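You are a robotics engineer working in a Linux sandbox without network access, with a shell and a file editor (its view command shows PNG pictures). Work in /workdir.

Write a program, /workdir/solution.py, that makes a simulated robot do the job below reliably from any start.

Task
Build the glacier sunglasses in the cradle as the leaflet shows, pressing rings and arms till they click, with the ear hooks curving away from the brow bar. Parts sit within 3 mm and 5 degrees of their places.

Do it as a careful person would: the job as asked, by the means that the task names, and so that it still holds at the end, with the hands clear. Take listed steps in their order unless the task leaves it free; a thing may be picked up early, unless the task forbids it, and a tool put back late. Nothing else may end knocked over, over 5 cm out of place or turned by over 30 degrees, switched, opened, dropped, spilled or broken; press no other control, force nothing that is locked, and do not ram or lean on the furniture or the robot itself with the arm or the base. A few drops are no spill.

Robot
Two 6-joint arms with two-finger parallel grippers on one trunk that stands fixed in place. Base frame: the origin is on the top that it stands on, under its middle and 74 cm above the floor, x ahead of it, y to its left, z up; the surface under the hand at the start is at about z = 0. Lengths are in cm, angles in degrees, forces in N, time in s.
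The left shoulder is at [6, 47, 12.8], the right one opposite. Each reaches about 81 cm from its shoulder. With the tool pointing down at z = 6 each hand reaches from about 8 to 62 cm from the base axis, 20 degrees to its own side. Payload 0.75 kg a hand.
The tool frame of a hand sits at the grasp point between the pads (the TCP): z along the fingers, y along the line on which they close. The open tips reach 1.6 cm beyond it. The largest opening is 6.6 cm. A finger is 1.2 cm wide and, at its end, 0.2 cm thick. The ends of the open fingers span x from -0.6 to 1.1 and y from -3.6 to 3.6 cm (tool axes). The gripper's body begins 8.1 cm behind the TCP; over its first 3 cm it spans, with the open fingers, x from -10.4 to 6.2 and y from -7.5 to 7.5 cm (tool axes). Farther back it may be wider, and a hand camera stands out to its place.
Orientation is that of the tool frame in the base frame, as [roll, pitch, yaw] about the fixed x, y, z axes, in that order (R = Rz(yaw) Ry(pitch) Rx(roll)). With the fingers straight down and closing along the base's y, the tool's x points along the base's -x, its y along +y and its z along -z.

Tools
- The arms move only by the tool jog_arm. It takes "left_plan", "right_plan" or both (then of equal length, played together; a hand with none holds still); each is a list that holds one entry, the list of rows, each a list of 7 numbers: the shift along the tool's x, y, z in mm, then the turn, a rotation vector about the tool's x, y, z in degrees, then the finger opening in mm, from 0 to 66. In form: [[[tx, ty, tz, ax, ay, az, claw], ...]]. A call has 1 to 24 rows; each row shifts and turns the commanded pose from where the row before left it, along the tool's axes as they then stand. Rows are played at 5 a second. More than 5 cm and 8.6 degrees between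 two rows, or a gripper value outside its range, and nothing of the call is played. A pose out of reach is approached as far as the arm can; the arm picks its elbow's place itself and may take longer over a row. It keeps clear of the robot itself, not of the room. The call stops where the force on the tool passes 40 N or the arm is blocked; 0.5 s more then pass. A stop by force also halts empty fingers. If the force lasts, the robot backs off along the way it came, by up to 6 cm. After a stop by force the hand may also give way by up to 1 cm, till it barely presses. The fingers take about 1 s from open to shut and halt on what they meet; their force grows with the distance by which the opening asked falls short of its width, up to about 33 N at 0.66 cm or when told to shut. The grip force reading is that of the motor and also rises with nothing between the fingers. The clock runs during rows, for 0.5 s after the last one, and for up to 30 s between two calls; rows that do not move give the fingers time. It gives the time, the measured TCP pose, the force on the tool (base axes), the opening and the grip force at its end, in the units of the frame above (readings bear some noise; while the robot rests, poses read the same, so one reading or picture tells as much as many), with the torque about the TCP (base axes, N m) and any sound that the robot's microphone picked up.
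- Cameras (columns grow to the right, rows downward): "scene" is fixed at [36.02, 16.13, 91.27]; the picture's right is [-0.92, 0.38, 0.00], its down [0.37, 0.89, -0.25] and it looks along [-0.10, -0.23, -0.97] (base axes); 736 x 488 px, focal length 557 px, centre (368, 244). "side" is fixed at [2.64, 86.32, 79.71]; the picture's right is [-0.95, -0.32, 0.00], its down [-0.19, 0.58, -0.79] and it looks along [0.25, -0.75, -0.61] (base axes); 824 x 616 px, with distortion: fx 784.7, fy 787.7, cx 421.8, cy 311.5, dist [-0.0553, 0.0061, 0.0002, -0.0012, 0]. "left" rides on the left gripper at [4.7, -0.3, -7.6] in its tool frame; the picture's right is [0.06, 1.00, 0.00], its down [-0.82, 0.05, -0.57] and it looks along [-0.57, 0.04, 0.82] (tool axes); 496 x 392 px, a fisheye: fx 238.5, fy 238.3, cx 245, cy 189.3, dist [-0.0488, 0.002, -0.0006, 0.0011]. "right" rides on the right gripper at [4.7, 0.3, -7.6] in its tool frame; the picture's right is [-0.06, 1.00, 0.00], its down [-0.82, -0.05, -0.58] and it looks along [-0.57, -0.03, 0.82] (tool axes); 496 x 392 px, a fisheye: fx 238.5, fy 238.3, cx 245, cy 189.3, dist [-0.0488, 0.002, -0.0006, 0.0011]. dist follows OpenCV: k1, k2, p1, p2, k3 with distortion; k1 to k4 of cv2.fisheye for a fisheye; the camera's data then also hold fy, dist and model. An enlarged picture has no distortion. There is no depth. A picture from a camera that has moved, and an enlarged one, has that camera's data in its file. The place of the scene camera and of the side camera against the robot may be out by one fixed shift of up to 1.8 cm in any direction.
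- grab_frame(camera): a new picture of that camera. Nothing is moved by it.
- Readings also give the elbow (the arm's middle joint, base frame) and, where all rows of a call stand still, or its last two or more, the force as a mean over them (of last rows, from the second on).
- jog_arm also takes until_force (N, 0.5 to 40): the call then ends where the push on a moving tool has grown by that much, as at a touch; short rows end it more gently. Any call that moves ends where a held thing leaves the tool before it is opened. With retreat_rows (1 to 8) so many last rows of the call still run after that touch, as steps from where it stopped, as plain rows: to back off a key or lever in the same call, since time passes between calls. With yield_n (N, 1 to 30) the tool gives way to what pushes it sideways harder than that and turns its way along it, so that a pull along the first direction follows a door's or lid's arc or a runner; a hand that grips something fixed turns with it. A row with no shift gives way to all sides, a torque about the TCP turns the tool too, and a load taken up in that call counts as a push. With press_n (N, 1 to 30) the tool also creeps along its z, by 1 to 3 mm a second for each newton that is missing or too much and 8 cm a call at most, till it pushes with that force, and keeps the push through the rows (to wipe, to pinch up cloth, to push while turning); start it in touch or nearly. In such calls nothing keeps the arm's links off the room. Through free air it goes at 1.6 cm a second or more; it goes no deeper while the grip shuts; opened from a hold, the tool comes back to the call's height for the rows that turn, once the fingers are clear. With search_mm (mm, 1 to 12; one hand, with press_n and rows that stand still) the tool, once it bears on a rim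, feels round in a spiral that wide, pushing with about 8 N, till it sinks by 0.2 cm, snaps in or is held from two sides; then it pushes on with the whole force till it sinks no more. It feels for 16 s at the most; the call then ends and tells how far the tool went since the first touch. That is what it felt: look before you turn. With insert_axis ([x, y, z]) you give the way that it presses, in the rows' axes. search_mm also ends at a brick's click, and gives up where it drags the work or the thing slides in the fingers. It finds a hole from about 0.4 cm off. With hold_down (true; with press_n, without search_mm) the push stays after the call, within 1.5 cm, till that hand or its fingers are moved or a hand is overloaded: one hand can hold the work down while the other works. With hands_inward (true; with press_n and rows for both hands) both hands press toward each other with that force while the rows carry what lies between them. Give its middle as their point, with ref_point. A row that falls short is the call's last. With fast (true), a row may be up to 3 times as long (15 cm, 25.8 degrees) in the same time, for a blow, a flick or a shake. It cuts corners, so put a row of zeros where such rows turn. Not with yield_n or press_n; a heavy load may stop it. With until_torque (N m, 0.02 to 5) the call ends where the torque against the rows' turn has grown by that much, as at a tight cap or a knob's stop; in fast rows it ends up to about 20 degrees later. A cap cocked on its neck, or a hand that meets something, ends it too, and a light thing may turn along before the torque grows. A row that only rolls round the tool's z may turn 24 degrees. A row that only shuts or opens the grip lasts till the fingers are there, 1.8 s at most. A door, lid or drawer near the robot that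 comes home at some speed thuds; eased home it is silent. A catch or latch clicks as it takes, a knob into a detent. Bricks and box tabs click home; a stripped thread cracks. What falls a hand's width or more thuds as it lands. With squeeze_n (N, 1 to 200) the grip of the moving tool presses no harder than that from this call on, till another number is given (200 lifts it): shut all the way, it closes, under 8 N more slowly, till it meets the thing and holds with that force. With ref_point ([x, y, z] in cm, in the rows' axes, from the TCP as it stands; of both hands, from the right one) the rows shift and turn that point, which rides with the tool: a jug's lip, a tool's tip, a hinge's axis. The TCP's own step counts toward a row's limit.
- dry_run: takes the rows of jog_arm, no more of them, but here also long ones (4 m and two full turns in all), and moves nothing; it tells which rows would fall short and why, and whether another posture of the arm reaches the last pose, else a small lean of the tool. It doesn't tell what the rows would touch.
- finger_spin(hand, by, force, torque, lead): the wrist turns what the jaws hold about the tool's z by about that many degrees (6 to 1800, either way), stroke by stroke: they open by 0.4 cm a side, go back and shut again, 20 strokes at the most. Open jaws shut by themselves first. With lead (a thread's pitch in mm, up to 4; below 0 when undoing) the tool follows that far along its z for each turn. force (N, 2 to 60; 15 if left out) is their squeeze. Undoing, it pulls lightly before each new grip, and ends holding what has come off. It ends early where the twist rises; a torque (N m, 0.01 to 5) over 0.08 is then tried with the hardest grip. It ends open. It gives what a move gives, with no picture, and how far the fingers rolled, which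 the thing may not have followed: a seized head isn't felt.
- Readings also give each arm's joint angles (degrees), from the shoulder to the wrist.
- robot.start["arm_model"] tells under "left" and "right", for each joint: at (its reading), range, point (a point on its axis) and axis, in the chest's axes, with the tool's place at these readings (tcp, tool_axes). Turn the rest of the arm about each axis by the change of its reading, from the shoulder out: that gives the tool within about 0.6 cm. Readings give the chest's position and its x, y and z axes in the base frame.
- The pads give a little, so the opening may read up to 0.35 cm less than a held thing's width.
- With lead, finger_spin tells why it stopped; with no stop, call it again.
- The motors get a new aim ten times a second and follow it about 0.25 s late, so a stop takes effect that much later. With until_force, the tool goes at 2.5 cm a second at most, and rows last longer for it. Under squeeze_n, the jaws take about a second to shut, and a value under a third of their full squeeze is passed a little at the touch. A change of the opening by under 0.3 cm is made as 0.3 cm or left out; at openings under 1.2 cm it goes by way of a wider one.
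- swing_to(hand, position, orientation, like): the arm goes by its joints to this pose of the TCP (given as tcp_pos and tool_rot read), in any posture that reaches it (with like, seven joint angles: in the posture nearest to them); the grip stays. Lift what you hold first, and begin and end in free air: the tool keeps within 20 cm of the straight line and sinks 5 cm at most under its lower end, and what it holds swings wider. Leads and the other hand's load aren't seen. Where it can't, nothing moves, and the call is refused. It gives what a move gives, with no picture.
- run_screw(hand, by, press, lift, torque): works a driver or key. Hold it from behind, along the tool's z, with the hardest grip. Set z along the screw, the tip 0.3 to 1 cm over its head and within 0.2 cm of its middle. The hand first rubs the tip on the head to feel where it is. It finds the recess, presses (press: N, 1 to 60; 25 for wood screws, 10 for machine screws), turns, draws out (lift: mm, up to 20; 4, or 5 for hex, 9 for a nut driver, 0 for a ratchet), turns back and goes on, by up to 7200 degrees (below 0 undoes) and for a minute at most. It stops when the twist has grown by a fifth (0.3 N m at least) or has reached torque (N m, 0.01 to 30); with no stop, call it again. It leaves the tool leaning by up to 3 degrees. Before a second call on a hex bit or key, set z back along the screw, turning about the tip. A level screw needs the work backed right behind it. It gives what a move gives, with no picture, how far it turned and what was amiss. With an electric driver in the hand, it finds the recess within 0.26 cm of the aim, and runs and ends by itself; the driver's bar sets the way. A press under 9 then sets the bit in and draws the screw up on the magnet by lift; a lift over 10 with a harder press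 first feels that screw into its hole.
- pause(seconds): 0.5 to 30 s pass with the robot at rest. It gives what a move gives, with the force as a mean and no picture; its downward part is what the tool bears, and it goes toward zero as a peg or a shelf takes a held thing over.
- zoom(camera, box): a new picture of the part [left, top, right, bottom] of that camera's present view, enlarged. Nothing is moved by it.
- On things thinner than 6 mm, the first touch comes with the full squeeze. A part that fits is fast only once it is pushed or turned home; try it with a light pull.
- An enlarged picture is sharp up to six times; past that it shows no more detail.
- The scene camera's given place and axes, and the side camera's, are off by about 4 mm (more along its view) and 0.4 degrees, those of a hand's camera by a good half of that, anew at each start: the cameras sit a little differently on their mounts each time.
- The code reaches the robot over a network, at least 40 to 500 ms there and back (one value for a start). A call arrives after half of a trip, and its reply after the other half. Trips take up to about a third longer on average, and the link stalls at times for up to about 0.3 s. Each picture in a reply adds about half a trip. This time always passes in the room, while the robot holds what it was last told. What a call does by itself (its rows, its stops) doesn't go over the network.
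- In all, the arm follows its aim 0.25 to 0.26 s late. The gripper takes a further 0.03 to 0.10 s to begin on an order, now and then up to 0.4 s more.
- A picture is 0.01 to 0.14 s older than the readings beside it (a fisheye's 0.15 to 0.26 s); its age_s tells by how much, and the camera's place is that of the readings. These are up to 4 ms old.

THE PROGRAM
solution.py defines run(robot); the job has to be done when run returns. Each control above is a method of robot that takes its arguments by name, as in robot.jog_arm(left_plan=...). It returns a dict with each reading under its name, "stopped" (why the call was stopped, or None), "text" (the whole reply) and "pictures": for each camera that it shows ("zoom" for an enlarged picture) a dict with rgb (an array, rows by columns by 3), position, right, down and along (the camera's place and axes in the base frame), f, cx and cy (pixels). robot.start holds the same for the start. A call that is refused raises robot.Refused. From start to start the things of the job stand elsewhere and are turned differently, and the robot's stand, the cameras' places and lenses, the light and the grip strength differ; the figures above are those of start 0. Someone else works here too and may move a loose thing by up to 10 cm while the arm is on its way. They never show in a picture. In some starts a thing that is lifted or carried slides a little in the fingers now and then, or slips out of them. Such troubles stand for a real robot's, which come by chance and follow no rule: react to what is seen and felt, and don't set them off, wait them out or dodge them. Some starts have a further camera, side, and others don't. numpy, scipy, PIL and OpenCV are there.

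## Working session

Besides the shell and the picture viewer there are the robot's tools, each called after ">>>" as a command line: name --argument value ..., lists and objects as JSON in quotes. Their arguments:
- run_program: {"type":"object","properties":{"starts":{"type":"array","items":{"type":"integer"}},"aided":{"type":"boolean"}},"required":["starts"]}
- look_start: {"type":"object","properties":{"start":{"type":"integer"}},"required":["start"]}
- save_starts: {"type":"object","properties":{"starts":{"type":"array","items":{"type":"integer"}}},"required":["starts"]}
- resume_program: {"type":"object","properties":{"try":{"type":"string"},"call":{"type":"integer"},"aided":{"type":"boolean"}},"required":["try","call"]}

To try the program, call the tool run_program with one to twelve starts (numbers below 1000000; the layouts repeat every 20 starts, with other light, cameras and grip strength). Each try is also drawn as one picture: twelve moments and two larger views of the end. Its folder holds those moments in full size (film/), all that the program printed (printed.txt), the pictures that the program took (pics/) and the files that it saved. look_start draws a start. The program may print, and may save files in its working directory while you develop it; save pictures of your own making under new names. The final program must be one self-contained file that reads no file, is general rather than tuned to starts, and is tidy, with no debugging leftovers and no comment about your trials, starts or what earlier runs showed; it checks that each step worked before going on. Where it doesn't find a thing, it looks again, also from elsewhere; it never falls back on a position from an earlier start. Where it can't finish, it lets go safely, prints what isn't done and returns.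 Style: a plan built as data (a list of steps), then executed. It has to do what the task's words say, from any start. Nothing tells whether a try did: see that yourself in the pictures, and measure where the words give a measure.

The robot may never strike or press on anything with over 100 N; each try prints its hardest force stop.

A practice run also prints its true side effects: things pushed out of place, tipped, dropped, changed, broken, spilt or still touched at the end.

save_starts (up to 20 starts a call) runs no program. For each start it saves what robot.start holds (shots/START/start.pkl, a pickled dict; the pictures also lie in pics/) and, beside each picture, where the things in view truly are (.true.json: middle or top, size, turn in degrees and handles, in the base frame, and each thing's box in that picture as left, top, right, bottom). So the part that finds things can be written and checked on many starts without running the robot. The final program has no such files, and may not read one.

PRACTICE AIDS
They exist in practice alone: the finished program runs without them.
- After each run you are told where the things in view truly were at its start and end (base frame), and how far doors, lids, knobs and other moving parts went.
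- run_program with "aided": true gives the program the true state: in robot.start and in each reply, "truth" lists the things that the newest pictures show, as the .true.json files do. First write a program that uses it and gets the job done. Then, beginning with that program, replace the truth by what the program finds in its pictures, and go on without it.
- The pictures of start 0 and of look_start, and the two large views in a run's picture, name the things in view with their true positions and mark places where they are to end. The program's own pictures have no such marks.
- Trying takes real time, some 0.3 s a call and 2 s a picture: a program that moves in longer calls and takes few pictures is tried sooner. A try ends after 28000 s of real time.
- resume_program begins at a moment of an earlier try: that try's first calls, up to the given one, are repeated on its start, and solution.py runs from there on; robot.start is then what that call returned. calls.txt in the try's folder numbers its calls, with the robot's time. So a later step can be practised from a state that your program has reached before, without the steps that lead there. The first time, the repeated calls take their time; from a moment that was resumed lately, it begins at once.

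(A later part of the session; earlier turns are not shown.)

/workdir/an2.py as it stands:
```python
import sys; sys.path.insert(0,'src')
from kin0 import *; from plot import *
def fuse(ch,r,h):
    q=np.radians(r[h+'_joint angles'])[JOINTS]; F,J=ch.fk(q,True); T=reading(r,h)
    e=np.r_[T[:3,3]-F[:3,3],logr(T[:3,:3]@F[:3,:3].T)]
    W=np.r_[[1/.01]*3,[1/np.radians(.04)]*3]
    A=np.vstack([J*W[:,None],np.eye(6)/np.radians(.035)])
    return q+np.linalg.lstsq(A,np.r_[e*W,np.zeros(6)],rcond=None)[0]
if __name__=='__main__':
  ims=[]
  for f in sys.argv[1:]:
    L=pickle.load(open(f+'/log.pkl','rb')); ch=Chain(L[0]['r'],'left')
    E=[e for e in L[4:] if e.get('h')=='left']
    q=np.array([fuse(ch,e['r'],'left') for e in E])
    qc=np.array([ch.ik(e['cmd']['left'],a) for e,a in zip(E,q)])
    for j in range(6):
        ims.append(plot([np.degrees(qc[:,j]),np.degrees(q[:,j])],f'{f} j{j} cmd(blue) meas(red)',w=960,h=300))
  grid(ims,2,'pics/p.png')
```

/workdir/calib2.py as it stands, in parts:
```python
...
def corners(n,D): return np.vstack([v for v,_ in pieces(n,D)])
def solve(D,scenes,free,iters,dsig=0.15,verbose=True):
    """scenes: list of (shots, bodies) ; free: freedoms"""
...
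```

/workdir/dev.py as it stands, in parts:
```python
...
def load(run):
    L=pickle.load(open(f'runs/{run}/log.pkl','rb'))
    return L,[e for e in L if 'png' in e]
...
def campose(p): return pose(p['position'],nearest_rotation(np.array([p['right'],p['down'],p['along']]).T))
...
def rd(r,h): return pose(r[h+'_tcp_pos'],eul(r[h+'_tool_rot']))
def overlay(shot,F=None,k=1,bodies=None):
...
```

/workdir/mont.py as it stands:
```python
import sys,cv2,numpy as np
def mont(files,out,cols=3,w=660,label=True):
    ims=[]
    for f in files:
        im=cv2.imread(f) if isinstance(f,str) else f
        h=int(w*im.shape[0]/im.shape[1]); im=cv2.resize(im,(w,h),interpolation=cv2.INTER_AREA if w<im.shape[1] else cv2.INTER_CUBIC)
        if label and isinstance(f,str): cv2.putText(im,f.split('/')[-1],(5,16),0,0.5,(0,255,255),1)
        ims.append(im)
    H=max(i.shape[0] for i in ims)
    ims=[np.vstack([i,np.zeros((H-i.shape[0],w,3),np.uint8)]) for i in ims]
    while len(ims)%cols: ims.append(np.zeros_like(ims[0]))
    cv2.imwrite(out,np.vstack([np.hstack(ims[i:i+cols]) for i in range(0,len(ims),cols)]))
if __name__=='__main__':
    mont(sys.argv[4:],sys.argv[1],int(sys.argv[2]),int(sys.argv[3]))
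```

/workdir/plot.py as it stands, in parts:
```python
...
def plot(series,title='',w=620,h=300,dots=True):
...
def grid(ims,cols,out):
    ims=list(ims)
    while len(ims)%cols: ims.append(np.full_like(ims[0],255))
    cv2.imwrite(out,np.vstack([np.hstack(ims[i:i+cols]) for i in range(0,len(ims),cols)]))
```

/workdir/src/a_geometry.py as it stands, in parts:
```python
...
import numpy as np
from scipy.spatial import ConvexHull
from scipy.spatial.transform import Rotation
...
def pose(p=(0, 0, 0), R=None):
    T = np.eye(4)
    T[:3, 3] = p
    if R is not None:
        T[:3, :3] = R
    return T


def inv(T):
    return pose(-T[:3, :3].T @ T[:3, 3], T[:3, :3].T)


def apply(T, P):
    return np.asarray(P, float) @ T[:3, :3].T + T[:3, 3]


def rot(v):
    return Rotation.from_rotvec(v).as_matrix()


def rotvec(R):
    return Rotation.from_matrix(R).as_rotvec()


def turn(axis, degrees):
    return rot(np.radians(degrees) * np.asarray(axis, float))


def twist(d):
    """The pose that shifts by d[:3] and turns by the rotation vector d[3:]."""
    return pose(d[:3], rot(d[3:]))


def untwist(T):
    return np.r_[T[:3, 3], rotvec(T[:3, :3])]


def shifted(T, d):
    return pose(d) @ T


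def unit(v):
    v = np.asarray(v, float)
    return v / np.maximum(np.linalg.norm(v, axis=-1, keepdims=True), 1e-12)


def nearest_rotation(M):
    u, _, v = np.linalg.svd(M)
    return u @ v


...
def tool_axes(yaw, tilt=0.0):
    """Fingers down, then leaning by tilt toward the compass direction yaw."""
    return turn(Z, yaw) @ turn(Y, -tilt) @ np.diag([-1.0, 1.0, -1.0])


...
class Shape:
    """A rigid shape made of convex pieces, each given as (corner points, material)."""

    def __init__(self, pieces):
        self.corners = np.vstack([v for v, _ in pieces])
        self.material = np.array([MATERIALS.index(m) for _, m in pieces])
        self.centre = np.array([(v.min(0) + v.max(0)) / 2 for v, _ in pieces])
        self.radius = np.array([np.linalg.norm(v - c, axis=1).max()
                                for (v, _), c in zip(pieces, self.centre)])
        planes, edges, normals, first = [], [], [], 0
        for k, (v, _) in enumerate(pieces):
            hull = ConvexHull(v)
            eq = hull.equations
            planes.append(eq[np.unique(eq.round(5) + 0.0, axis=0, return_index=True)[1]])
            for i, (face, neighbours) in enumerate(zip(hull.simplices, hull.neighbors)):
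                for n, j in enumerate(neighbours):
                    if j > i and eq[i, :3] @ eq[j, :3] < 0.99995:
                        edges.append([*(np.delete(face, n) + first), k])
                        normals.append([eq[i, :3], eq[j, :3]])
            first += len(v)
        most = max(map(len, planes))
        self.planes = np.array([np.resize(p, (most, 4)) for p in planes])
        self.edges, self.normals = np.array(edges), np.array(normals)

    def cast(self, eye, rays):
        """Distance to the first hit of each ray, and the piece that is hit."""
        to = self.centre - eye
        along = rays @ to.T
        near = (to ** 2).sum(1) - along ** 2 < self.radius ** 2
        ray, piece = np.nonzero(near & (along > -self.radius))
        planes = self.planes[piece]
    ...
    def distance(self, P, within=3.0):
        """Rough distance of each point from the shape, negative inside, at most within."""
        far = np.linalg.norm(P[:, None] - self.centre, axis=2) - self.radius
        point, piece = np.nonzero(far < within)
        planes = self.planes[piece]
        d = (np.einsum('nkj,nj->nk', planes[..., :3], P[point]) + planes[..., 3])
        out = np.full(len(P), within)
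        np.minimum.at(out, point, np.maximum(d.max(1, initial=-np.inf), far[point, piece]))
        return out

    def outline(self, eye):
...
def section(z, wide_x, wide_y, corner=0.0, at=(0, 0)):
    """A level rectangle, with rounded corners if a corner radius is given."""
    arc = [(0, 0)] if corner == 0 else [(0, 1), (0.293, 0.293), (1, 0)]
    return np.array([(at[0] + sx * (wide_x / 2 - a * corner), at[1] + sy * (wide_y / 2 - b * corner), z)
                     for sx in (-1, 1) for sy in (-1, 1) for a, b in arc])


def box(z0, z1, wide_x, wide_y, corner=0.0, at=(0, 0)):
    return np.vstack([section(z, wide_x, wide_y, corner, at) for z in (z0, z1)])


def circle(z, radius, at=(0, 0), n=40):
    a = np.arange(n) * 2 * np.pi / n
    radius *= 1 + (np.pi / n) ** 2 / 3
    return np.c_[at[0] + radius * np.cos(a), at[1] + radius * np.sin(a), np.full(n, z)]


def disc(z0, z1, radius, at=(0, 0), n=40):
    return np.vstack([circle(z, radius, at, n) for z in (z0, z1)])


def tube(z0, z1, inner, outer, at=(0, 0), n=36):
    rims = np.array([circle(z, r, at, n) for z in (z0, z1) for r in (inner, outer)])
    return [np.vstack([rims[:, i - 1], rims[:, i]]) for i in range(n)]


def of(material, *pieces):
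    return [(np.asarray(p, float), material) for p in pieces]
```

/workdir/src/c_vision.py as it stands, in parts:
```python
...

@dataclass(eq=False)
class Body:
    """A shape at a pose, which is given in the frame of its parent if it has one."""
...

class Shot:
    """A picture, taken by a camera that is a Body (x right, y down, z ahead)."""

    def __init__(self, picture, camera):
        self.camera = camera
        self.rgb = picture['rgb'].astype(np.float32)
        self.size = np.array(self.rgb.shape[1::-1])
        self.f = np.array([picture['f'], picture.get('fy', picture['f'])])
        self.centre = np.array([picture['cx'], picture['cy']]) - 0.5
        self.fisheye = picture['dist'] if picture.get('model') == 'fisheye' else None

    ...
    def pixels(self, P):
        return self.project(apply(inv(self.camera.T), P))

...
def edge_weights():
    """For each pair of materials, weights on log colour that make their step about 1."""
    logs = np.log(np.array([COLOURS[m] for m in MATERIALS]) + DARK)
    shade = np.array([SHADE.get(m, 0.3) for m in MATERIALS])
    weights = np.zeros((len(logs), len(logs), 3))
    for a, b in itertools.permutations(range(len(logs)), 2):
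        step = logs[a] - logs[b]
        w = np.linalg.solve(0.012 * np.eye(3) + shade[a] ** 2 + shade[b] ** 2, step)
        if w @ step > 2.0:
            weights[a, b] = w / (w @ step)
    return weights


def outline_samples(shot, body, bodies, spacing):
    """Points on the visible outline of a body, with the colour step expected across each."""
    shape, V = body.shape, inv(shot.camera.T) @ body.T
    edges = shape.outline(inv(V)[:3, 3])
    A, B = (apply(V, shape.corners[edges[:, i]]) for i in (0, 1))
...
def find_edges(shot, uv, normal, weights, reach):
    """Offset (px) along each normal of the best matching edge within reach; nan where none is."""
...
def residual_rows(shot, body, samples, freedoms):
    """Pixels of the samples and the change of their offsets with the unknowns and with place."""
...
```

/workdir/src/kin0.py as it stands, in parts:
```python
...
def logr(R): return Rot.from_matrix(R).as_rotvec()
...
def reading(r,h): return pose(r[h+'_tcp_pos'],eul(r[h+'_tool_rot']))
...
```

View /workdir/pics/p.png

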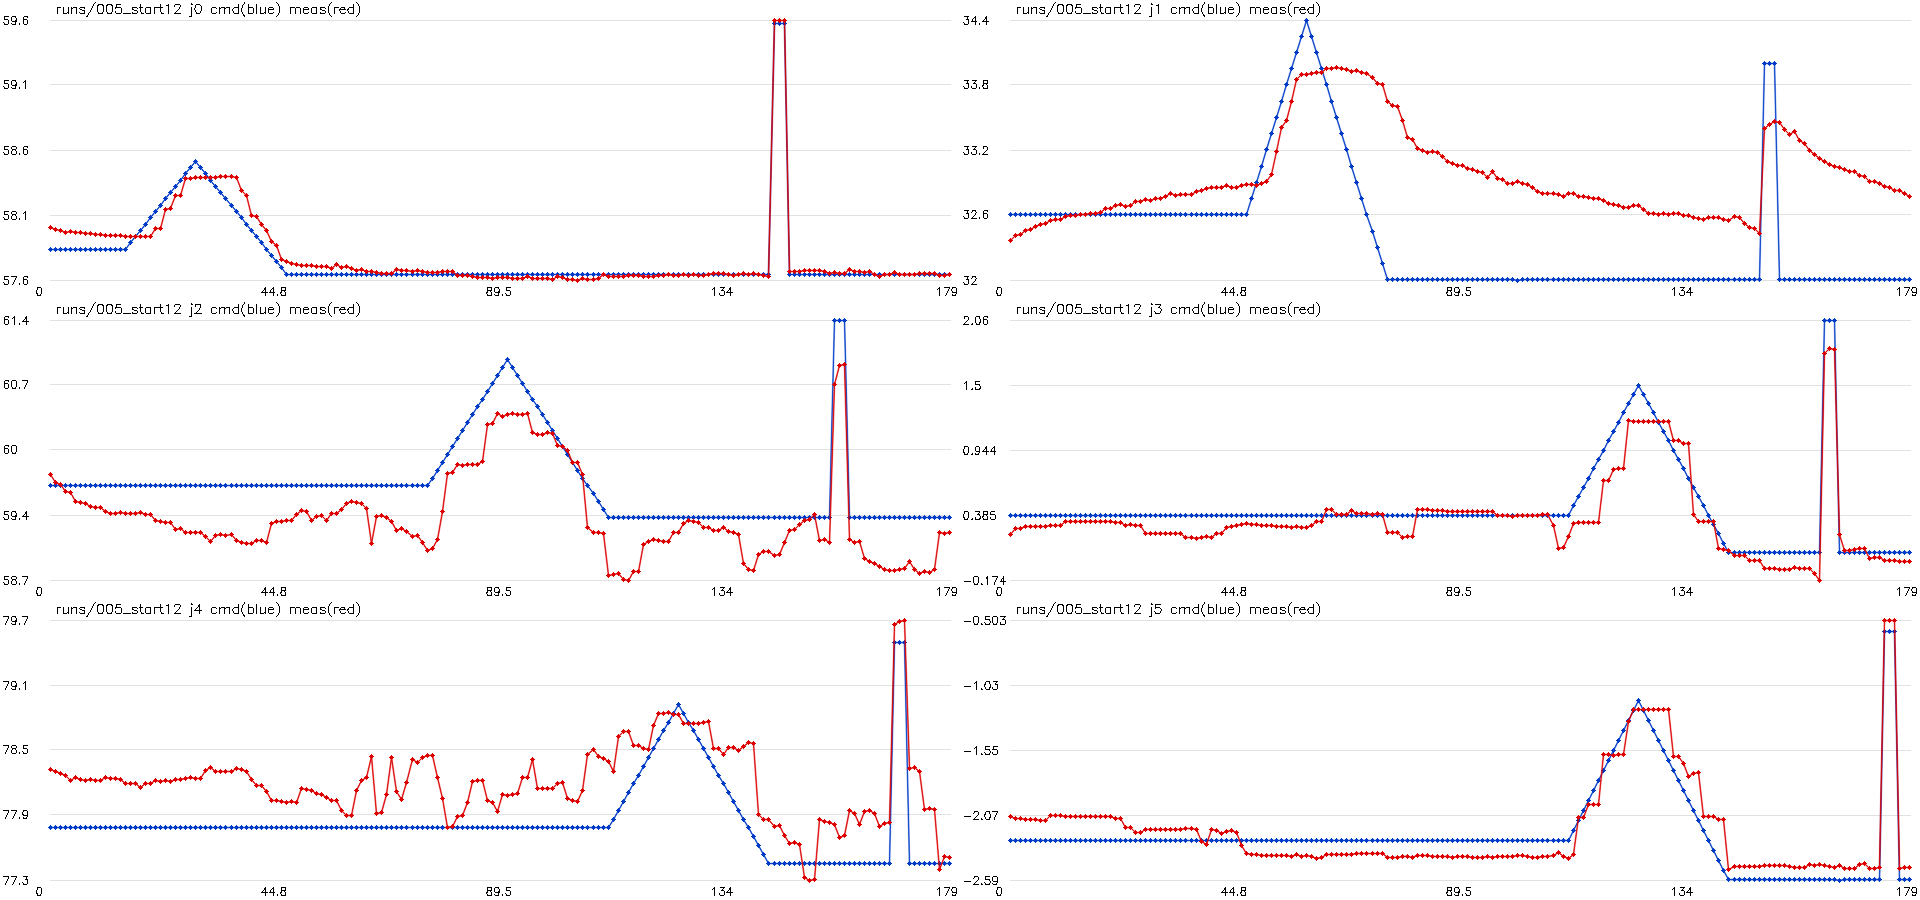

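```bash
cd /workdir
python - <<'E'
import re
s=open('src/a_geometry.py').read()
s=s.replace("    return Rotation.from_rotvec(v).as_matrix()","    return cv2.Rodrigues(np.array(v, float))[0]")
s=s.replace('''def rotvec(R):
    return Rotation.from_matrix(R).as_rotvec()
''','''def rotvec(R):
    v = np.array([R[2, 1] - R[1, 2], R[0, 2] - R[2, 0], R[1, 0] - R[0, 1]]) / 2
    sine, cosine = np.sqrt(v @ v), (R[0, 0] + R[1, 1] + R[2, 2] - 1) / 2
    if cosine < -0.99:
        return Rotation.from_matrix(R).as_rotvec()
    return v * np.arctan2(sine, cosine) / max(sine, 1e-12)
''')
s=s.replace('''def shifted(T, d):''','''def adjoint(T):
    """The matrix that takes a small twist in the frame T to the frame that T is given in."""
    R = T[:3, :3]
    return np.block([[R, np.cross(T[:3, 3], R.T).T], [np.zeros((3, 3)), R]])


def shifted(T, d):''')
s=s.replace('''        self.edges, self.normals = np.array(edges), np.array(normals)
''','''        self.edges, self.normals = np.array(edges), np.array(normals)
        self.middle = (self.corners.min(0) + self.corners.max(0)) / 2
        self.half = np.ptp(self.corners, axis=0) / 2
        lines = [np.linspace(a, b, 2 + int(np.linalg.norm(b - a) / grain))
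                 for a, b in self.corners[self.edges[:, :2]]]
        points = np.vstack([self.corners] + lines)
        self.points = points[np.unique((points / grain).round(), axis=0, return_index=True)[1]]
''')
s=s.replace("def __init__(self, pieces):","def __init__(self, pieces, grain=0.2):")
s=s.replace('''        far = np.linalg.norm(P[:, None] - self.centre, axis=2) - self.radius
        point, piece = np.nonzero(far < within)
        planes = self.planes[piece]
        d = (np.einsum('nkj,nj->nk', planes[..., :3], P[point]) + planes[..., 3])
        out = np.full(len(P), within)
        np.minimum.at(out, point, np.maximum(d.max(1, initial=-np.inf), far[point, piece]))
        return out
''','''        out = np.full(len(P), float(within))
        near = np.flatnonzero((np.abs(P - self.middle) < self.half + within).all(1))
        if len(near):
            outside = (np.maximum(P[near, None] - self.high, self.low - P[near, None])).max(2)
            point, piece = np.nonzero(outside < within)
            planes = self.planes[piece]
            d = np.einsum('nkj,nj->nk', planes[..., :3], P[near[point]]) + planes[..., 3]
            np.minimum.at(out, near[point], np.maximum(d.max(1), outside[point, piece]))
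        return out
''')
s=s.replace('''        self.centre = np.array([(v.min(0) + v.max(0)) / 2 for v, _ in pieces])
''','''        self.low = np.array([v.min(0) for v, _ in pieces])
        self.high = np.array([v.max(0) for v, _ in pieces])
        self.centre = (self.low + self.high) / 2
''')
open('src/a_geometry.py','w').write(s)
E
cat > src/b_shapes.py <<'E'
# ---------------------------------------------------------------------------
# What the things look like. The world's frame lies under the cradle's middle,
# with x toward the brow bar's side; each part's frame is upright when it is built in.
# ---------------------------------------------------------------------------

COLOURS = {'room': (135, 133, 122), 'table': (135, 133, 122), 'wood': (150, 115, 72), 'mat': (180, 184, 172),
           'steel': (75, 75, 73), 'yellow': (150, 118, 14), 'glass': (8, 8, 8), 'grey': (42, 41, 40),
           'brown': (62, 32, 14), 'red': (100, 20, 14), 'finger': (26, 24, 21), 'paper': (175, 168, 155)}
SHADE = {'steel': 0.35, 'mat': 0.15, 'glass': 0.4, 'room': 0.4, 'paper': 0.2, 'table': 0.25}
MATERIALS = list(COLOURS)
BOTH = (1, -1)

BOARD_TOP, MAT_TOP = 0.6, 2.6
RIM_Y, RIM_TOP, LIP_TOP = 3.6, 0.6, 0.2
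SOCKET_X, SOCKET_Y, SOCKET_TOP = 0.8, 7.05, 1.2
ARM_LENGTH = 11.5
FINGERTIP = 1.6


def board_shape():
    cradle = np.vstack([section(BOARD_TOP, 9, 18, 0.2), section(2.3, 9, 18, 0.2),
                        section(2.44, 8.88, 17.88, 0.14), section(2.5, 8.6, 17.6)])
    pins = [np.vstack([disc(MAT_TOP, 2.95, 0.3, at, 12), circle(3.2, 0.15, at, 12)])
            for at in itertools.product((2.45, -2.45), (5.52, -5.52))]
    return Shape(
        of('wood', box(0, BOARD_TOP, 20, 54, at=(2.5, 0)),
           *[box(BOARD_TOP, 3.1, 2.0, 1.6, 0.1, (9.7, 3 * s)) for s in BOTH],
           *[disc(BOARD_TOP, 1.6, 2.2, (-2, y), 20) for y in (-13.5, -22.5)],
           *[box(BOARD_TOP, 1.4, 0.8, 0.6, at=(9.1, y)) for y in (-20, -24.5)],
           *[box(BOARD_TOP, 1.9, 0.8, 0.35, at=(8.5, y)) for y in (-10, -15)],
           *[box(BOARD_TOP, 1.5, 6.6, 0.7, at=(8.5, y)) for y in (13, 20)])
        + of('steel', cradle, *pins, *[disc(BOARD_TOP, 1.8, 1.4, (-2, y), 20) for y in (12.5, 21.5)])
        + of('mat', box(2.5, MAT_TOP, 8, 17)), grain=0.3)


def frame_shape():
    pieces = [box(0, 0.5, 0.66, 2.2, at=(0.74, 0)), box(0, 0.33, 0.28, 4.4, at=(2.31, 0))]
    for s in BOTH:
        pieces += tube(LIP_TOP, RIM_TOP - 0.04, 2.35, 2.75, (0, s * RIM_Y))
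        pieces += tube(0, LIP_TOP, 2.08, 2.74, (0, s * RIM_Y))
        pieces += [box(0, SOCKET_TOP, 1.5, 1.0, 0.19, (SOCKET_X, s * SOCKET_Y)),
                   box(0.1, 0.6, 0.8, 0.5, at=(SOCKET_X, s * 6.35))]
    return Shape(of('yellow', *pieces))


def arm_shape():
    blade = np.vstack([box(0, 8.59, 0.89, 0.39, 0.08), section(9.37, 0.43, 0.23, 0.06)])
    tip = np.vstack([box(9.37, ARM_LENGTH - 0.15, 0.4, 0.2, 0.04), section(ARM_LENGTH, 0.22, 0.08)])
    return Shape(of('yellow', blade) + of('steel', tip))


def shield_shape():
    wings = [(s * x, y, z) for s in BOTH for y in (0.1, -0.1) for x, z in ((2.15, 0), (2.15, 1.03), (0.7, 2.79))]
    return Shape(of('brown', box(0, 3.0, 1.39, 0.9, 0.17), wings))


def hook_shape():
    bend = [circle(0, 0.33 - 0.1 * a / 90, n=10) @ turn(Y, -a).T + (-2.19, 0, 1.98) + 2.19 * turn(Y, -a) @ X
            for a in range(0, 91, 15)]
    return Shape(of('red', box(0, 2.14, 0.86, 0.65, 0.17), *map(np.vstack, zip(bend, bend[1:]))))


def finger_shape(side):
    """A finger in the tool's frame, with its pad at y = 0."""
    wedge = [(x, y, FINGERTIP) for x in (-0.45, 0.6) for y in (0, 0.15)]
    wedge += [(1.72, 0.52, -3.9), (1.72, 2.38, -3.9)] + [(x, y, -5.8) for x in (-2.82, 1.6) for y in (0.69, 2.54)]
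    knuckle = [(x, y, z) for y in (0.6, 2.56)
               for x, z in ((1.6, -3.9), (2.35, -4.45), (2.6, -5.1), (2.4, -5.7), (1.8, -6.15), (0, -5))]
    root = box(-8.1, -5.7, 4.7, 1.9, at=(-0.48, 1.62))
    return Shape(of('finger', *[np.array(p) * (1, side, 1) for p in (wedge, knuckle, root)]), grain=0.3)


def palm_shape():
    """The gripper's body with its rail, its cameras and the wrist."""
    return Shape(of('finger', box(-11.2, -8.1, 5.6, 15, at=(-0.4, 0)), box(-12, -7.7, 4, 4, at=(4.4, 0)),
                    box(-14, -8.1, 5, 5, at=(-8, 0)), box(-15, -11, 7, 4, at=(-4.5, 0)),
                    box(-23, -11, 6.5, 7.5)), grain=0.8)


SHAPES = {
    'board': board_shape(), 'frame': frame_shape(), 'arm': arm_shape(), 'shield': shield_shape(),
    'hook': hook_shape(), 'lens': Shape(of('glass', disc(0, 0.2, 2.25, n=48))),
    'ring': Shape(of('grey', *tube(0.33, 0.5, 2.05, 2.64), *tube(0, 0.33, 2.07, 2.28))),
    'table': Shape(of('table', box(-2, 0, 80, 150)), grain=50),
    'leaflet': Shape(of('paper', np.vstack([section(0, 20, 56, at=(26, 0)), section(27, 1, 56, at=(35, 0))])), grain=3),
    'finger+': finger_shape(1), 'finger-': finger_shape(-1), 'palm': palm_shape(),
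    'forearm': Shape(of('finger', box(-33, 0, 6, 6)), grain=2),
}
E
python - <<'E'
s=open('/workdir/src/c_vision.py').read()
a=s.index('@dataclass(eq=False)\nclass Body'); b=s.index('class Shot')
s=s[:a]+'''DARK = 12.0            # added to colours before their logarithm is taken
MODEL_ERROR = 0.012    # cm by which a true edge may lie off a shape's edge


@dataclass(eq=False)
class Body:
    """A shape at a pose, given in the frame of its parent, with the covariance of that pose."""
    name: str
    shape: Shape = None
    local: np.ndarray = field(default_factory=pose)
    parent: 'Body' = None
    matched: bool = True
    doubt: np.ndarray = field(default_factory=lambda: 1e-8 * np.eye(6))

    @property
    def T(self):
        return self.local if self.parent is None else self.parent.T @ self.local

    @property
    def middle(self):
        return apply(self.T, self.shape.middle)

    def put(self, T, parent=None):
        self.parent = parent
        self.local = T if parent is None else inv(parent.T) @ T

    def lineage(self):
        return [self] + ([] if self.parent is None else self.parent.lineage())

    def loosen(self, shift, degrees, frame=None, afresh=False):
        """Allow for unseen motion along and about the axes of a frame (the world's, by default)."""
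        sigma = np.r_[np.broadcast_to(shift, 3), np.radians(np.broadcast_to(degrees, 3))]
        A = adjoint(inv(self.T) @ (pose(self.T[:3, 3]) if frame is None else frame)) * sigma
        self.doubt = A @ A.T + (0 if afresh else self.doubt)


'''+s[b:]
a=s.index('@dataclass(eq=False)\nclass Freedom')
s=s[:a]+'''def residual_rows(shot, body, samples, free):
    """Pixels of the samples, and how their offsets change with the free poses and with place."""
    P = apply(body.T, samples['P'])
    uv = shot.pixels(P)
    slope = np.einsum('knj,nj->nk', shot.pixels(P + 1e-3 * np.eye(3)[:, None]) - uv, samples['normal']) * 1e3
    J = np.zeros((len(P), 6 * len(free)))
    moved, seeing = body.lineage(), shot.camera.lineage()
    for k, other in enumerate(free):
        sign = (other in moved) - (other in seeing)
        if sign:
            T = other.T
            J[:, 6 * k:6 * k + 6] = sign * np.c_[slope @ T[:3, :3], np.cross(P - T[:3, 3], slope) @ T[:3, :3]]
    return uv, J, slope


@dataclass
class Fit:
    """The outcome of a fit: for each body, how many samples were looked for and were found."""
    sought: dict
    found: dict
    detail: list

    def share(self, body):
        return self.found.get(body, 0) / max(self.sought.get(body, 0), 1)

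    def sees(self, body, share=0.6, least=15):
        return self.found.get(body, 0) >= least and self.share(body) >= share


def fit(shots, bodies, free, rounds=7, spacing=9):
    """Move the free bodies, within their doubts, till the outlines lie on the pictures' edges."""
    before = [body.local for body in free]
    doubt = block_diag(*[body.doubt for body in free])
    prior, d = np.linalg.inv(doubt), np.zeros(len(doubt))
    for stage in range(rounds):
        if stage in (0, 2, rounds - 2):
            groups = [(shot, body, outline_samples(shot, body, bodies, spacing))
                      for shot in shots for body in bodies if body.matched]
            groups = [group for group in groups if len(group[2]['P'])]
        targets = []
        for shot, body, samples in groups:
            uv, J, slope = residual_rows(shot, body, samples, free)
            floor = np.hypot(0.45, MODEL_ERROR * np.linalg.norm(slope, axis=1))
            reach = np.clip(2.5 * np.sqrt(((J @ doubt) * J).sum(1)), 2 + 2 * floor, 70)
            offset = find_edges(shot, uv, samples['normal'], samples['weights'], reach)
            targets.append(((uv * samples['normal']).sum(1) + offset, floor, reach))
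        for narrow in (0.5, 0.2, 0.08):
            H, g, detail = prior.copy(), -prior @ d, []
            for (shot, body, samples), (target, floor, reach) in zip(groups, targets):
                uv, J, _ = residual_rows(shot, body, samples, free)
                miss = np.nan_to_num(target - (uv * samples['normal']).sum(1), nan=1e3)
                scale = np.maximum(floor, narrow * reach)
                w = (1 + (miss / scale / 2) ** 2) ** -2 / scale ** 2 / 4
                H += J.T @ (w[:, None] * J)
                g += J.T @ (w * miss)
                detail.append((shot, body, samples, uv, miss, floor))
            d = d + np.linalg.solve(H, g)
            for body, T, step in zip(free, before, d.reshape(-1, 6)):
                body.local = T @ twist(step)
        after = np.linalg.inv(H)
        doubt = 0.25 * doubt + after
    for k, body in enumerate(free):
        body.doubt = after[6 * k:6 * k + 6, 6 * k:6 * k + 6]
    sought, found = {}, {}
    for _, body, _, _, miss, floor in detail:
        sought[body] = sought.get(body, 0) + len(miss)
        found[body] = found.get(body, 0) + int((np.abs(miss) < 2.5 * floor).sum())
    return Fit(sought, found, detail)
'''
s=s.replace('''    return weights


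def outline_samples''','''    return weights


EDGE_WEIGHTS = edge_weights()


def outline_samples''')
open('/workdir/src/c_vision.py','w').write(s)
s=open('/workdir/src/a_geometry.py').read()
s=s.replace("from scipy.spatial import ConvexHull","from scipy.linalg import block_diag\nfrom scipy.spatial import ConvexHull")
open('/workdir/src/a_geometry.py','w').write(s)
E
cd /workdir && cat > t1.py <<'E'
from dev import *
import time
ims=[]
for st in (0,3,9):
    s=pickle.load(open(f'shots/{st}/start.pkl','rb'))
    for cam in ('side','scene'):
        if cam not in s['pictures']: continue
        p=s['pictures'][cam]; sh=Shot(p,Body('c',None,campose(p))); B=[]
        for h in ('left','right'):
            T=rd(s,h); B+=[Body('p',SHAPES['palm'],T),Body('f',SHAPES['finger+'],T@pose((0,3.3,0))),Body('f',SHAPES['finger-'],T@pose((0,-3.3,0)))]
        sh.rgb=np.clip(sh.rgb*1.8,0,255)
        im=overlay(sh,None,2,B); c=(sh.pixels(np.array([30,0,36.]))*2).astype(int)
        ims.append(im[max(0,c[1]-320):c[1]+320,max(0,c[0]-320):c[0]+320])
mont(ims,'pics/m1.png',3,600)
print({k:len(v.points) for k,v in SHAPES.items()})
print({k:v for k,v in s['pictures']['left'].items() if k!='rgb'})
E
time python t1.py
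```

```text
{'board': 3072, 'frame': 1984, 'arm': 245, 'shield': 208, 'hook': 252, 'lens': 176, 'ring': 456, 'table': 12, 'leaflet': 103, 'finger+': 358, 'finger-': 358, 'palm': 414, 'forearm': 92}
{'position': array([30.84, 21.78, 29.71]), 'right': array([-0.055,  0.998,  0.011]), 'down': array([0.824, 0.039, 0.566]), 'along': array([ 0.565,  0.04 , -0.824]), 'f': 238.5, 'cx': 245.0, 'cy': 189.3, 'fy': 238.3, 'dist': array([-0.049,  0.002, -0.001,  0.001]), 'model': 'fisheye', 'age_s': 0.218}
real	0m0.821s
user	0m0.831s
sys	0m0.101s
```

View /workdir/pics/m1.png

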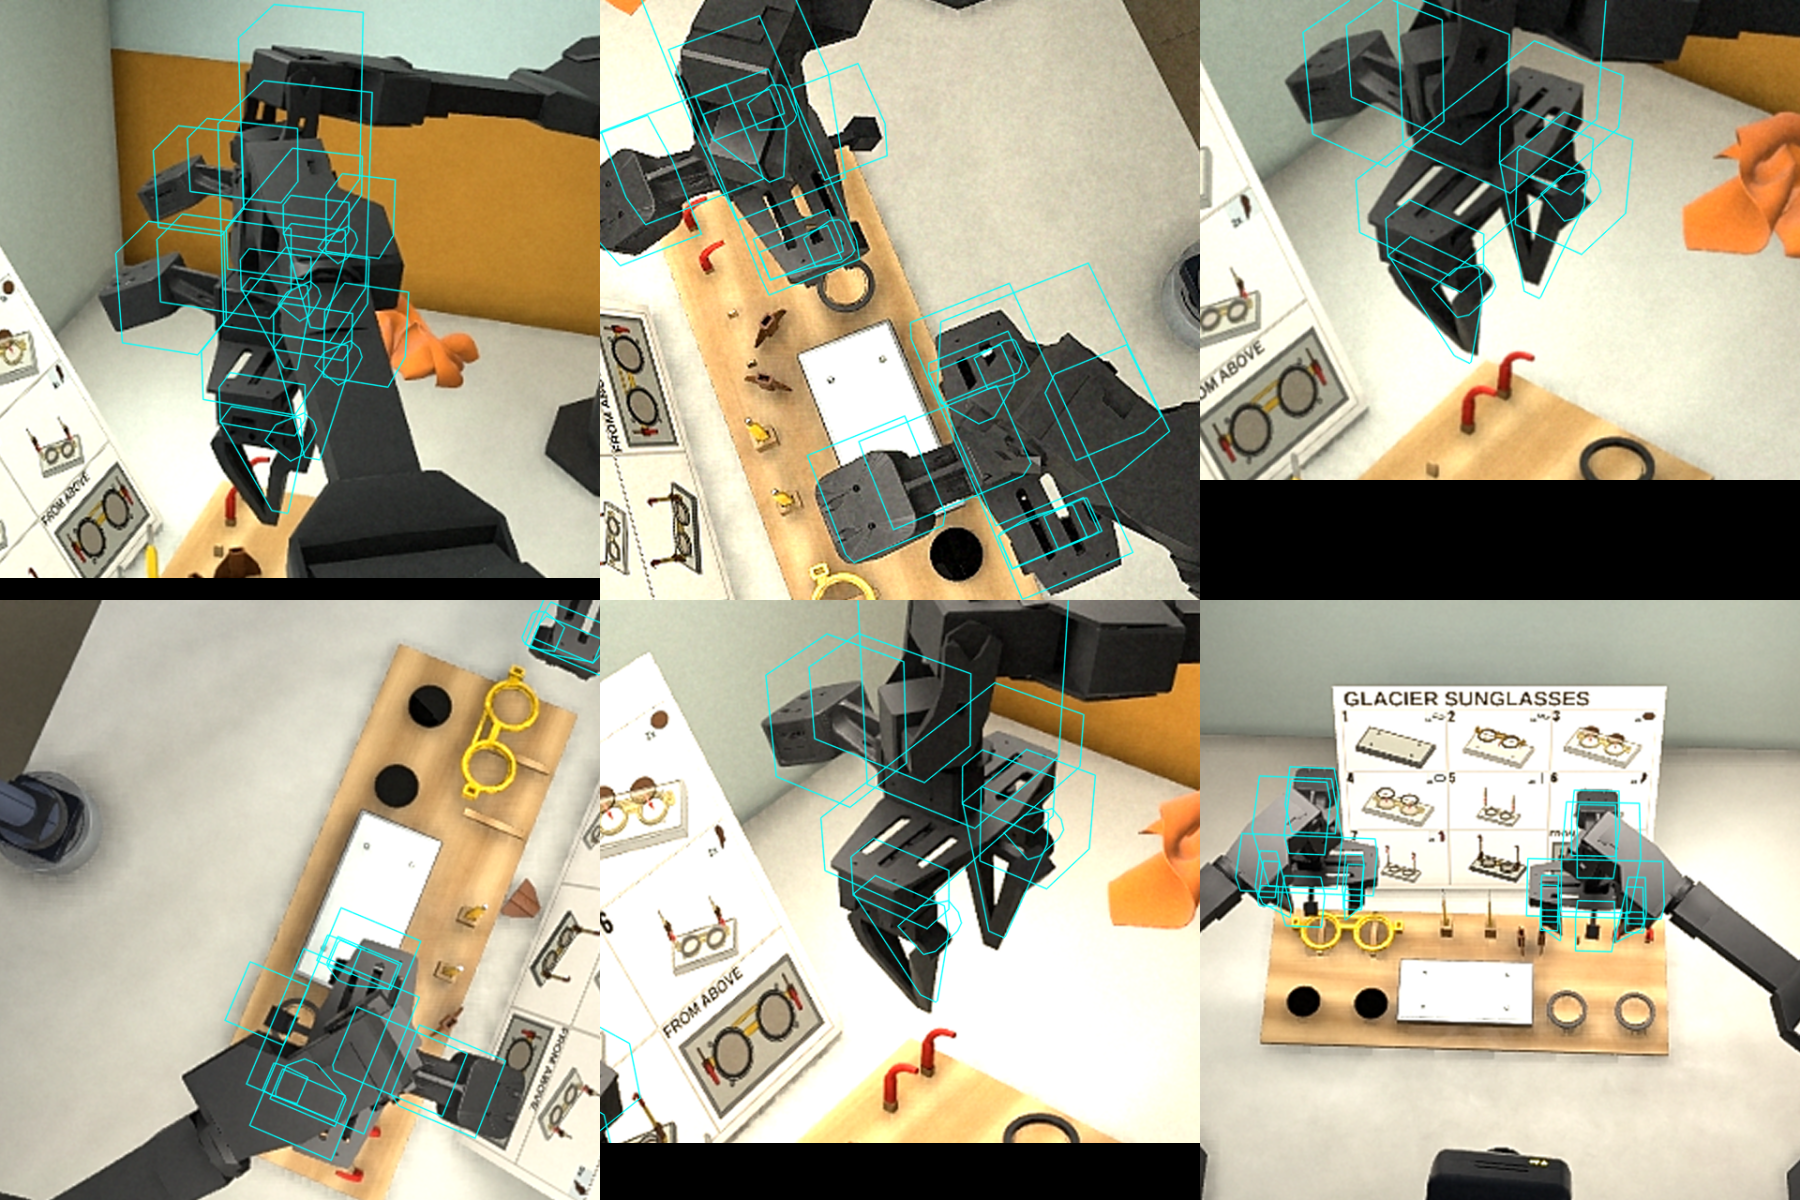

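```bash
cd /workdir && python - <<'E'
s=open('src/b_shapes.py').read()
s=s.replace('''box(-12, -7.7, 4, 4, at=(4.4, 0)),
                    box(-14, -8.1, 5, 5, at=(-8, 0)), box(-15, -11, 7, 4, at=(-4.5, 0)),''','''box(-10.5, -7.5, 4, 2.8, at=(4.3, 0)),
                    box(-13.5, -8.1, 5.5, 5, at=(-8.2, 0)), box(-14, -10.5, 7, 4, at=(-4.5, 0)),''')
open('src/b_shapes.py','w').write(s)
E
cat > an6.py <<'E'
from an2 import *
np.set_printoptions(precision=2,suppress=True,linewidth=170)
L=pickle.load(open('runs/005_start12/log.pkl','rb'))
E=[e for e in L[4:] if e.get('h')=='left']
d=np.array([reading(e['r'],'left')[:3,3]-e['cmd']['left'][:3,3] for e in E])*10
r=np.array([np.cos(np.radians(-58)),np.sin(np.radians(-58)),0]); t=np.cross([0,0,1],r)
o=np.array([np.degrees(logr(reading(e['r'],'left')[:3,:3]@e['cmd']['left'][:3,:3].T)) for e in E])
grid([plot([d@r,d@t],'radial(blue) tang(red) mm',w=1500,h=330),plot([d[:,2]],'z',w=1500,h=250),plot([o@t,o@r],'rot about tang, radial',w=1500,h=250)],1,'pics/p.png')
E
python an6.py
```

```text
(no output)
```

View /workdir/pics/p.png

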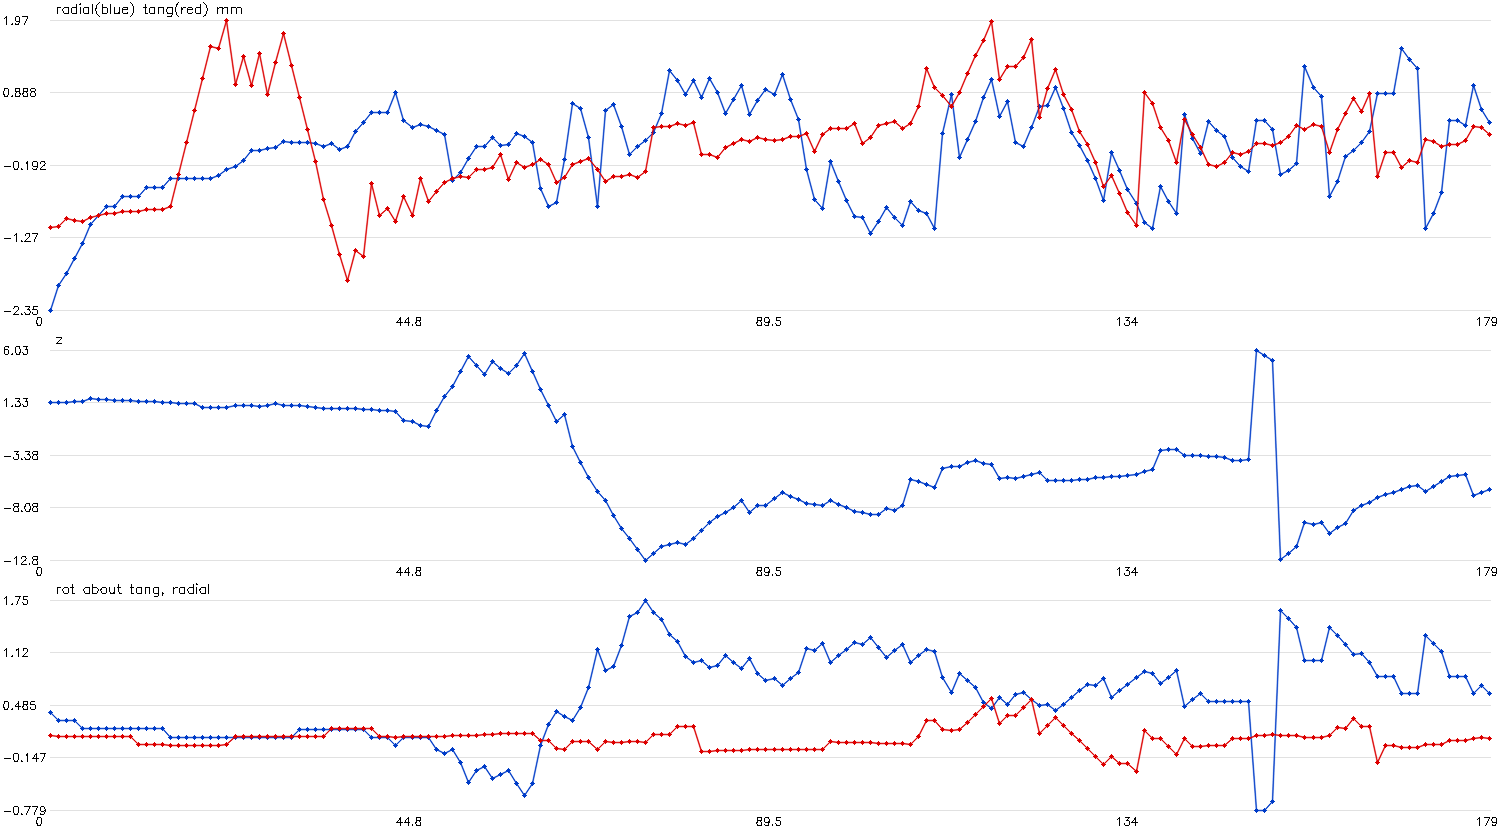

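```bash
cd /workdir && cat runs/006_start9/printed.txt | head; ls runs/006_start9/pics/*.png | wc -l; df -h /workdir | tail -1; cat > src/d_chain.py <<'E'
# ---------------------------------------------------------------------------
# Kinematics of one arm
# ---------------------------------------------------------------------------

JOINTS = [0, 1, 3, 4, 5, 6]    # waist, shoulder, elbow, forearm roll, wrist pitch, wrist roll


class Chain:
    """Joint angles (radians) to the tool's pose in the base frame, and back."""

    def __init__(self, start, side):
        model, chest = start['arm_model'][side], np.array(start['chest position'])
        self.zero = np.radians(model['at'])[JOINTS]
        self.limits = np.radians(model['range'])[JOINTS]
        self.points = np.array(model['point'])[JOINTS] + chest
        self.axes = unit(np.array(model['axis'])[JOINTS])
        self.tool = pose(np.array(model['tcp']) + chest, nearest_rotation(np.array(model['tool_axes']).T))
        self.wrist = apply(inv(self.tool), self.points[4])
        self.span = sum(np.linalg.norm(self.points[a] - self.points[b]) for a, b in ((1, 2), (2, 4)))

    def links(self, q):
        """How far each link has moved from where the model gives it."""
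        T, moved = pose(), []
        for point, axis, angle in zip(self.points, self.axes, q - self.zero):
            R = rot(axis * angle)
            T = T @ pose(point - R @ point, R)
            moved.append(T)
        return np.array(moved)

    def forward(self, q):
        return self.links(q)[-1] @ self.tool

    def jacobian(self, q):
        """The tool's pose, and its shift and turn (base axes) for each joint."""
        links = self.links(q)
        T = links[-1] @ self.tool
        axes = np.einsum('nij,nj->ni', links[:, :3, :3], self.axes)
        points = np.einsum('nij,nj->ni', links[:, :3, :3], self.points) + links[:, :3, 3]
        return T, np.hstack([np.cross(axes, T[:3, 3] - points), axes]).T

    def forearm(self, q):
        """A frame at the wrist whose z points away from the elbow."""
        link = self.links(q)[2]
        along, across = unit(self.points[4] - self.points[2]), self.axes[2]
        return link @ pose(self.points[4], np.column_stack([across, np.cross(along, across), along]))

    def guess(self, T):
        reach, rest = (p - self.points[1] for p in (apply(T, self.wrist), self.points[4]))
        waist = (np.arctan2(reach[1], reach[0]) - np.arctan2(rest[1], rest[0])) * self.axes[0, 2]
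        q = np.r_[self.zero[0] + waist, np.radians([25, 60, 0, 70, 0])]
        q[5] = rotvec(self.forward(q)[:3, :3].T @ T[:3, :3])[2] * (self.axes[5] @ self.tool[:3, 2])
        return q

    def inverse(self, T, near=None):
        """The joint angles for a pose, with the wrist bent down; None if there are none."""
        if np.linalg.norm(apply(T, self.wrist) - self.points[1]) > self.span - 0.1:
            return None
        q = self.guess(T) if near is None else near.copy()
        for _ in range(40):
            F, J = self.jacobian(q)
            miss = np.r_[T[:3, 3] - F[:3, 3], rotvec(T[:3, :3] @ F[:3, :3].T)]
            if np.abs(miss).max() < 1e-5:
                break
            step = np.linalg.solve(J.T @ J + 1e-6 * np.eye(6), J.T @ miss)
            q += step * min(1, 0.5 / np.abs(step).max())
        else:
            return None
        if near is None:
            if np.sin(q[4]) < 0:
                q = q * (1, 1, 1, 1, -1, 1) + (0, 0, 0, np.pi, 0, np.pi)
            q = (q + np.pi) % (2 * np.pi) - np.pi
        return q

    def strain(self, q):
        """How awkward a posture is: 0 at ease, infinite near a limit or a stretched-out joint."""
        if q is None:
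            return np.inf
        room = np.degrees(np.minimum(q - self.limits[:, 0], self.limits[:, 1] - q))
        _, _, elbow, roll, pitch, _ = np.degrees(q)
        if room.min() < 7 or elbow < 20 or pitch < 14 or abs(roll) > 135:
            return np.inf
        return (max(0, 42 - elbow) / 15) ** 2 + (max(0, 35 - pitch) / 15) ** 2 + (roll / 110) ** 2
E
cat > exp_ctrl.py <<'E'
import pickle
def reading(r,h): return pose(r[h+'_tcp_pos'],Rotation.from_euler('xyz',r[h+'_tool_rot'],degrees=True).as_matrix())
def run(robot):
    H=('left','right'); ch={h:Chain(robot.start,h) for h in H}; aim={h:reading(robot.start,h) for h in H}
    q={h:np.radians(robot.start[h+'_joint angles'])[JOINTS] for h in H}; u=dict(q); log=[]
    def play(plans,tag):
        rows={}
        for h in H:
            rows[h+'_plan']=[[]]
            for j in plans[h]:
                T=ch[h].forward(j); d=untwist(inv(aim[h])@T); aim[h]=T; u[h]=j
                rows[h+'_plan'][0].append([*(d[:3]*10).tolist(),*np.degrees(d[3:]).tolist(),66])
        r=robot.jog_arm(**rows)
        if r['stopped']: print(r['stopped'])
        for h in H: q[h]=ch[h].inverse(reading(r,h),q[h])
        log.append(dict(tag=tag,t=r['t'],q=dict(q),u=dict(u),g=dict(G),plans=plans))
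    home={'left':pose((34,12,20),tool_axes(-90,35)),'right':pose((33,-14,20),tool_axes(50,8))}
    G={h:ch[h].inverse(home[h]) for h in H}; print(G)
    play({h:list(np.linspace(q[h],G[h],22)[1:]) for h in H},'go')
    rng=np.random.default_rng(1)
    for n in (1,4,16):
        for k in range(6):
            for dz in (2,0):
                G={h:ch[h].inverse(shifted(home[h],(0,0,dz)),q[h]) for h in H}
                play({h:list(np.linspace(u[h],G[h],n+1)[1:]) for h in H},('ramp',n,dz))
    C=np.radians([0,-.45,.2,.1,-.25,0]); B=np.radians([.1,1.0,.25,.15,.15,.1]); TOL=np.radians([.02,.05,.04,.08,.06,.2])
    for k in range(9):
      for s in 'ABCDE':
        d=rng.uniform(-.25,.25,3); G={h:ch[h].inverse(shifted(home[h],d),q[h]) for h in H}
        for it in range(6):
            plans={}
            for h in H:
                g=G[h]; e=g-q[h]; sg=np.sign(e)*(abs(e)>TOL)
                if s=='A': P=[np.where(sg!=0,g+C+B*sg,u[h])]
                if s=='B': P=[g+C+B*sg]*2+[g+C]
                if s=='C':
                    P=[u[h]+e]
                    if abs(e[1])>np.radians(.12): P[0][1]=g[1]+C[1]+B[1]*sg[1]
                if s=='D': P=[g+C+B*a*np.where(e>0,1,-1) for a in (1.3,1.3,-.9,-.9,.5,-.25,0)]
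                if s=='E':
                    T,J=ch[h].jacobian(q[h]); ep=ch[h].forward(g)[:3,3]-T[:3,3]; v=u[h].copy()
                    if abs(ep[2])>.1: v=g+C+B*sg
                    else:
                        de=np.linalg.lstsq(J[:2][:,[0,4]],ep[:2],rcond=None)[0]
                        for j,x in zip((0,4),de):
                            if abs(x)>TOL[j]: v[j]=u[h][j]+x
                    P=[v]
                plans[h]=P
            play(plans,(s,k,it))
    pickle.dump(dict(log=log,start={k:v for k,v in robot.start.items() if k!='pictures'}),open('log.pkl','wb'))
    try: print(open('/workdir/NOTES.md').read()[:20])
    except Exception as e: print(e)
    import os; print(os.getcwd())
E
cat src/a_geometry.py src/d_chain.py exp_ctrl.py > solution.py && cat > t1.py <<'E'
from dev import *
import time
s=pickle.load(open('shots/0/start.pkl','rb'))
for h in ('left','right'):
    c=Chain(s,h); rng=np.random.default_rng(0); t=time.time(); n=0;bad=0
    for k in range(500):
        q=np.radians(rng.uniform([10,-20,25,-120,15,-170],[80,60,120,120,115,170])); T=c.forward(q); p=c.inverse(T)
        if p is None or abs(p-q).max()>.01: bad+=1
    print(h,bad,time.time()-t,c.span,c.wrist)
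E
python t1.py
```

```text
cradle_top [29.2  6.4 12.4] [29.38, 6.37, 12.47]
cradle_side [22.3  8.1  4. ] [22.48, 7.99, 4.4]
frame_top [40.  21.8  8.1] [40.13, 21.75, 8.61]
frame_sock [40.2 28.5  5.2] [40.22, 28.42, 5.43]
frame_side [33.1 25.2  4.5] [33.33, 25.17, 5.05]
frame_end [40.2 34.4  4. ] [40.33, 34.24, 4.49]
lens_side [30.  35.1  3.3] [30.14, 35.06, 3.79]
arm_y [40.9 15.5  8.9] [40.95, 15.43, 9.28]
arm_x [36.2  8.6  8.7] [36.09, 8.64, 9.02]
ring_top [ 29.6 -14.4   6.3] [29.78, -14.31, 6.95]
85
/dev/vda        252G  1.7G   80G   3% /
left 5 0.5711872577667236 60.58233883360893 [ -0.014   0.001 -19.972]
right 5 0.5630459785461426 60.58819056797837 [ -0.009   0.    -19.973]
```

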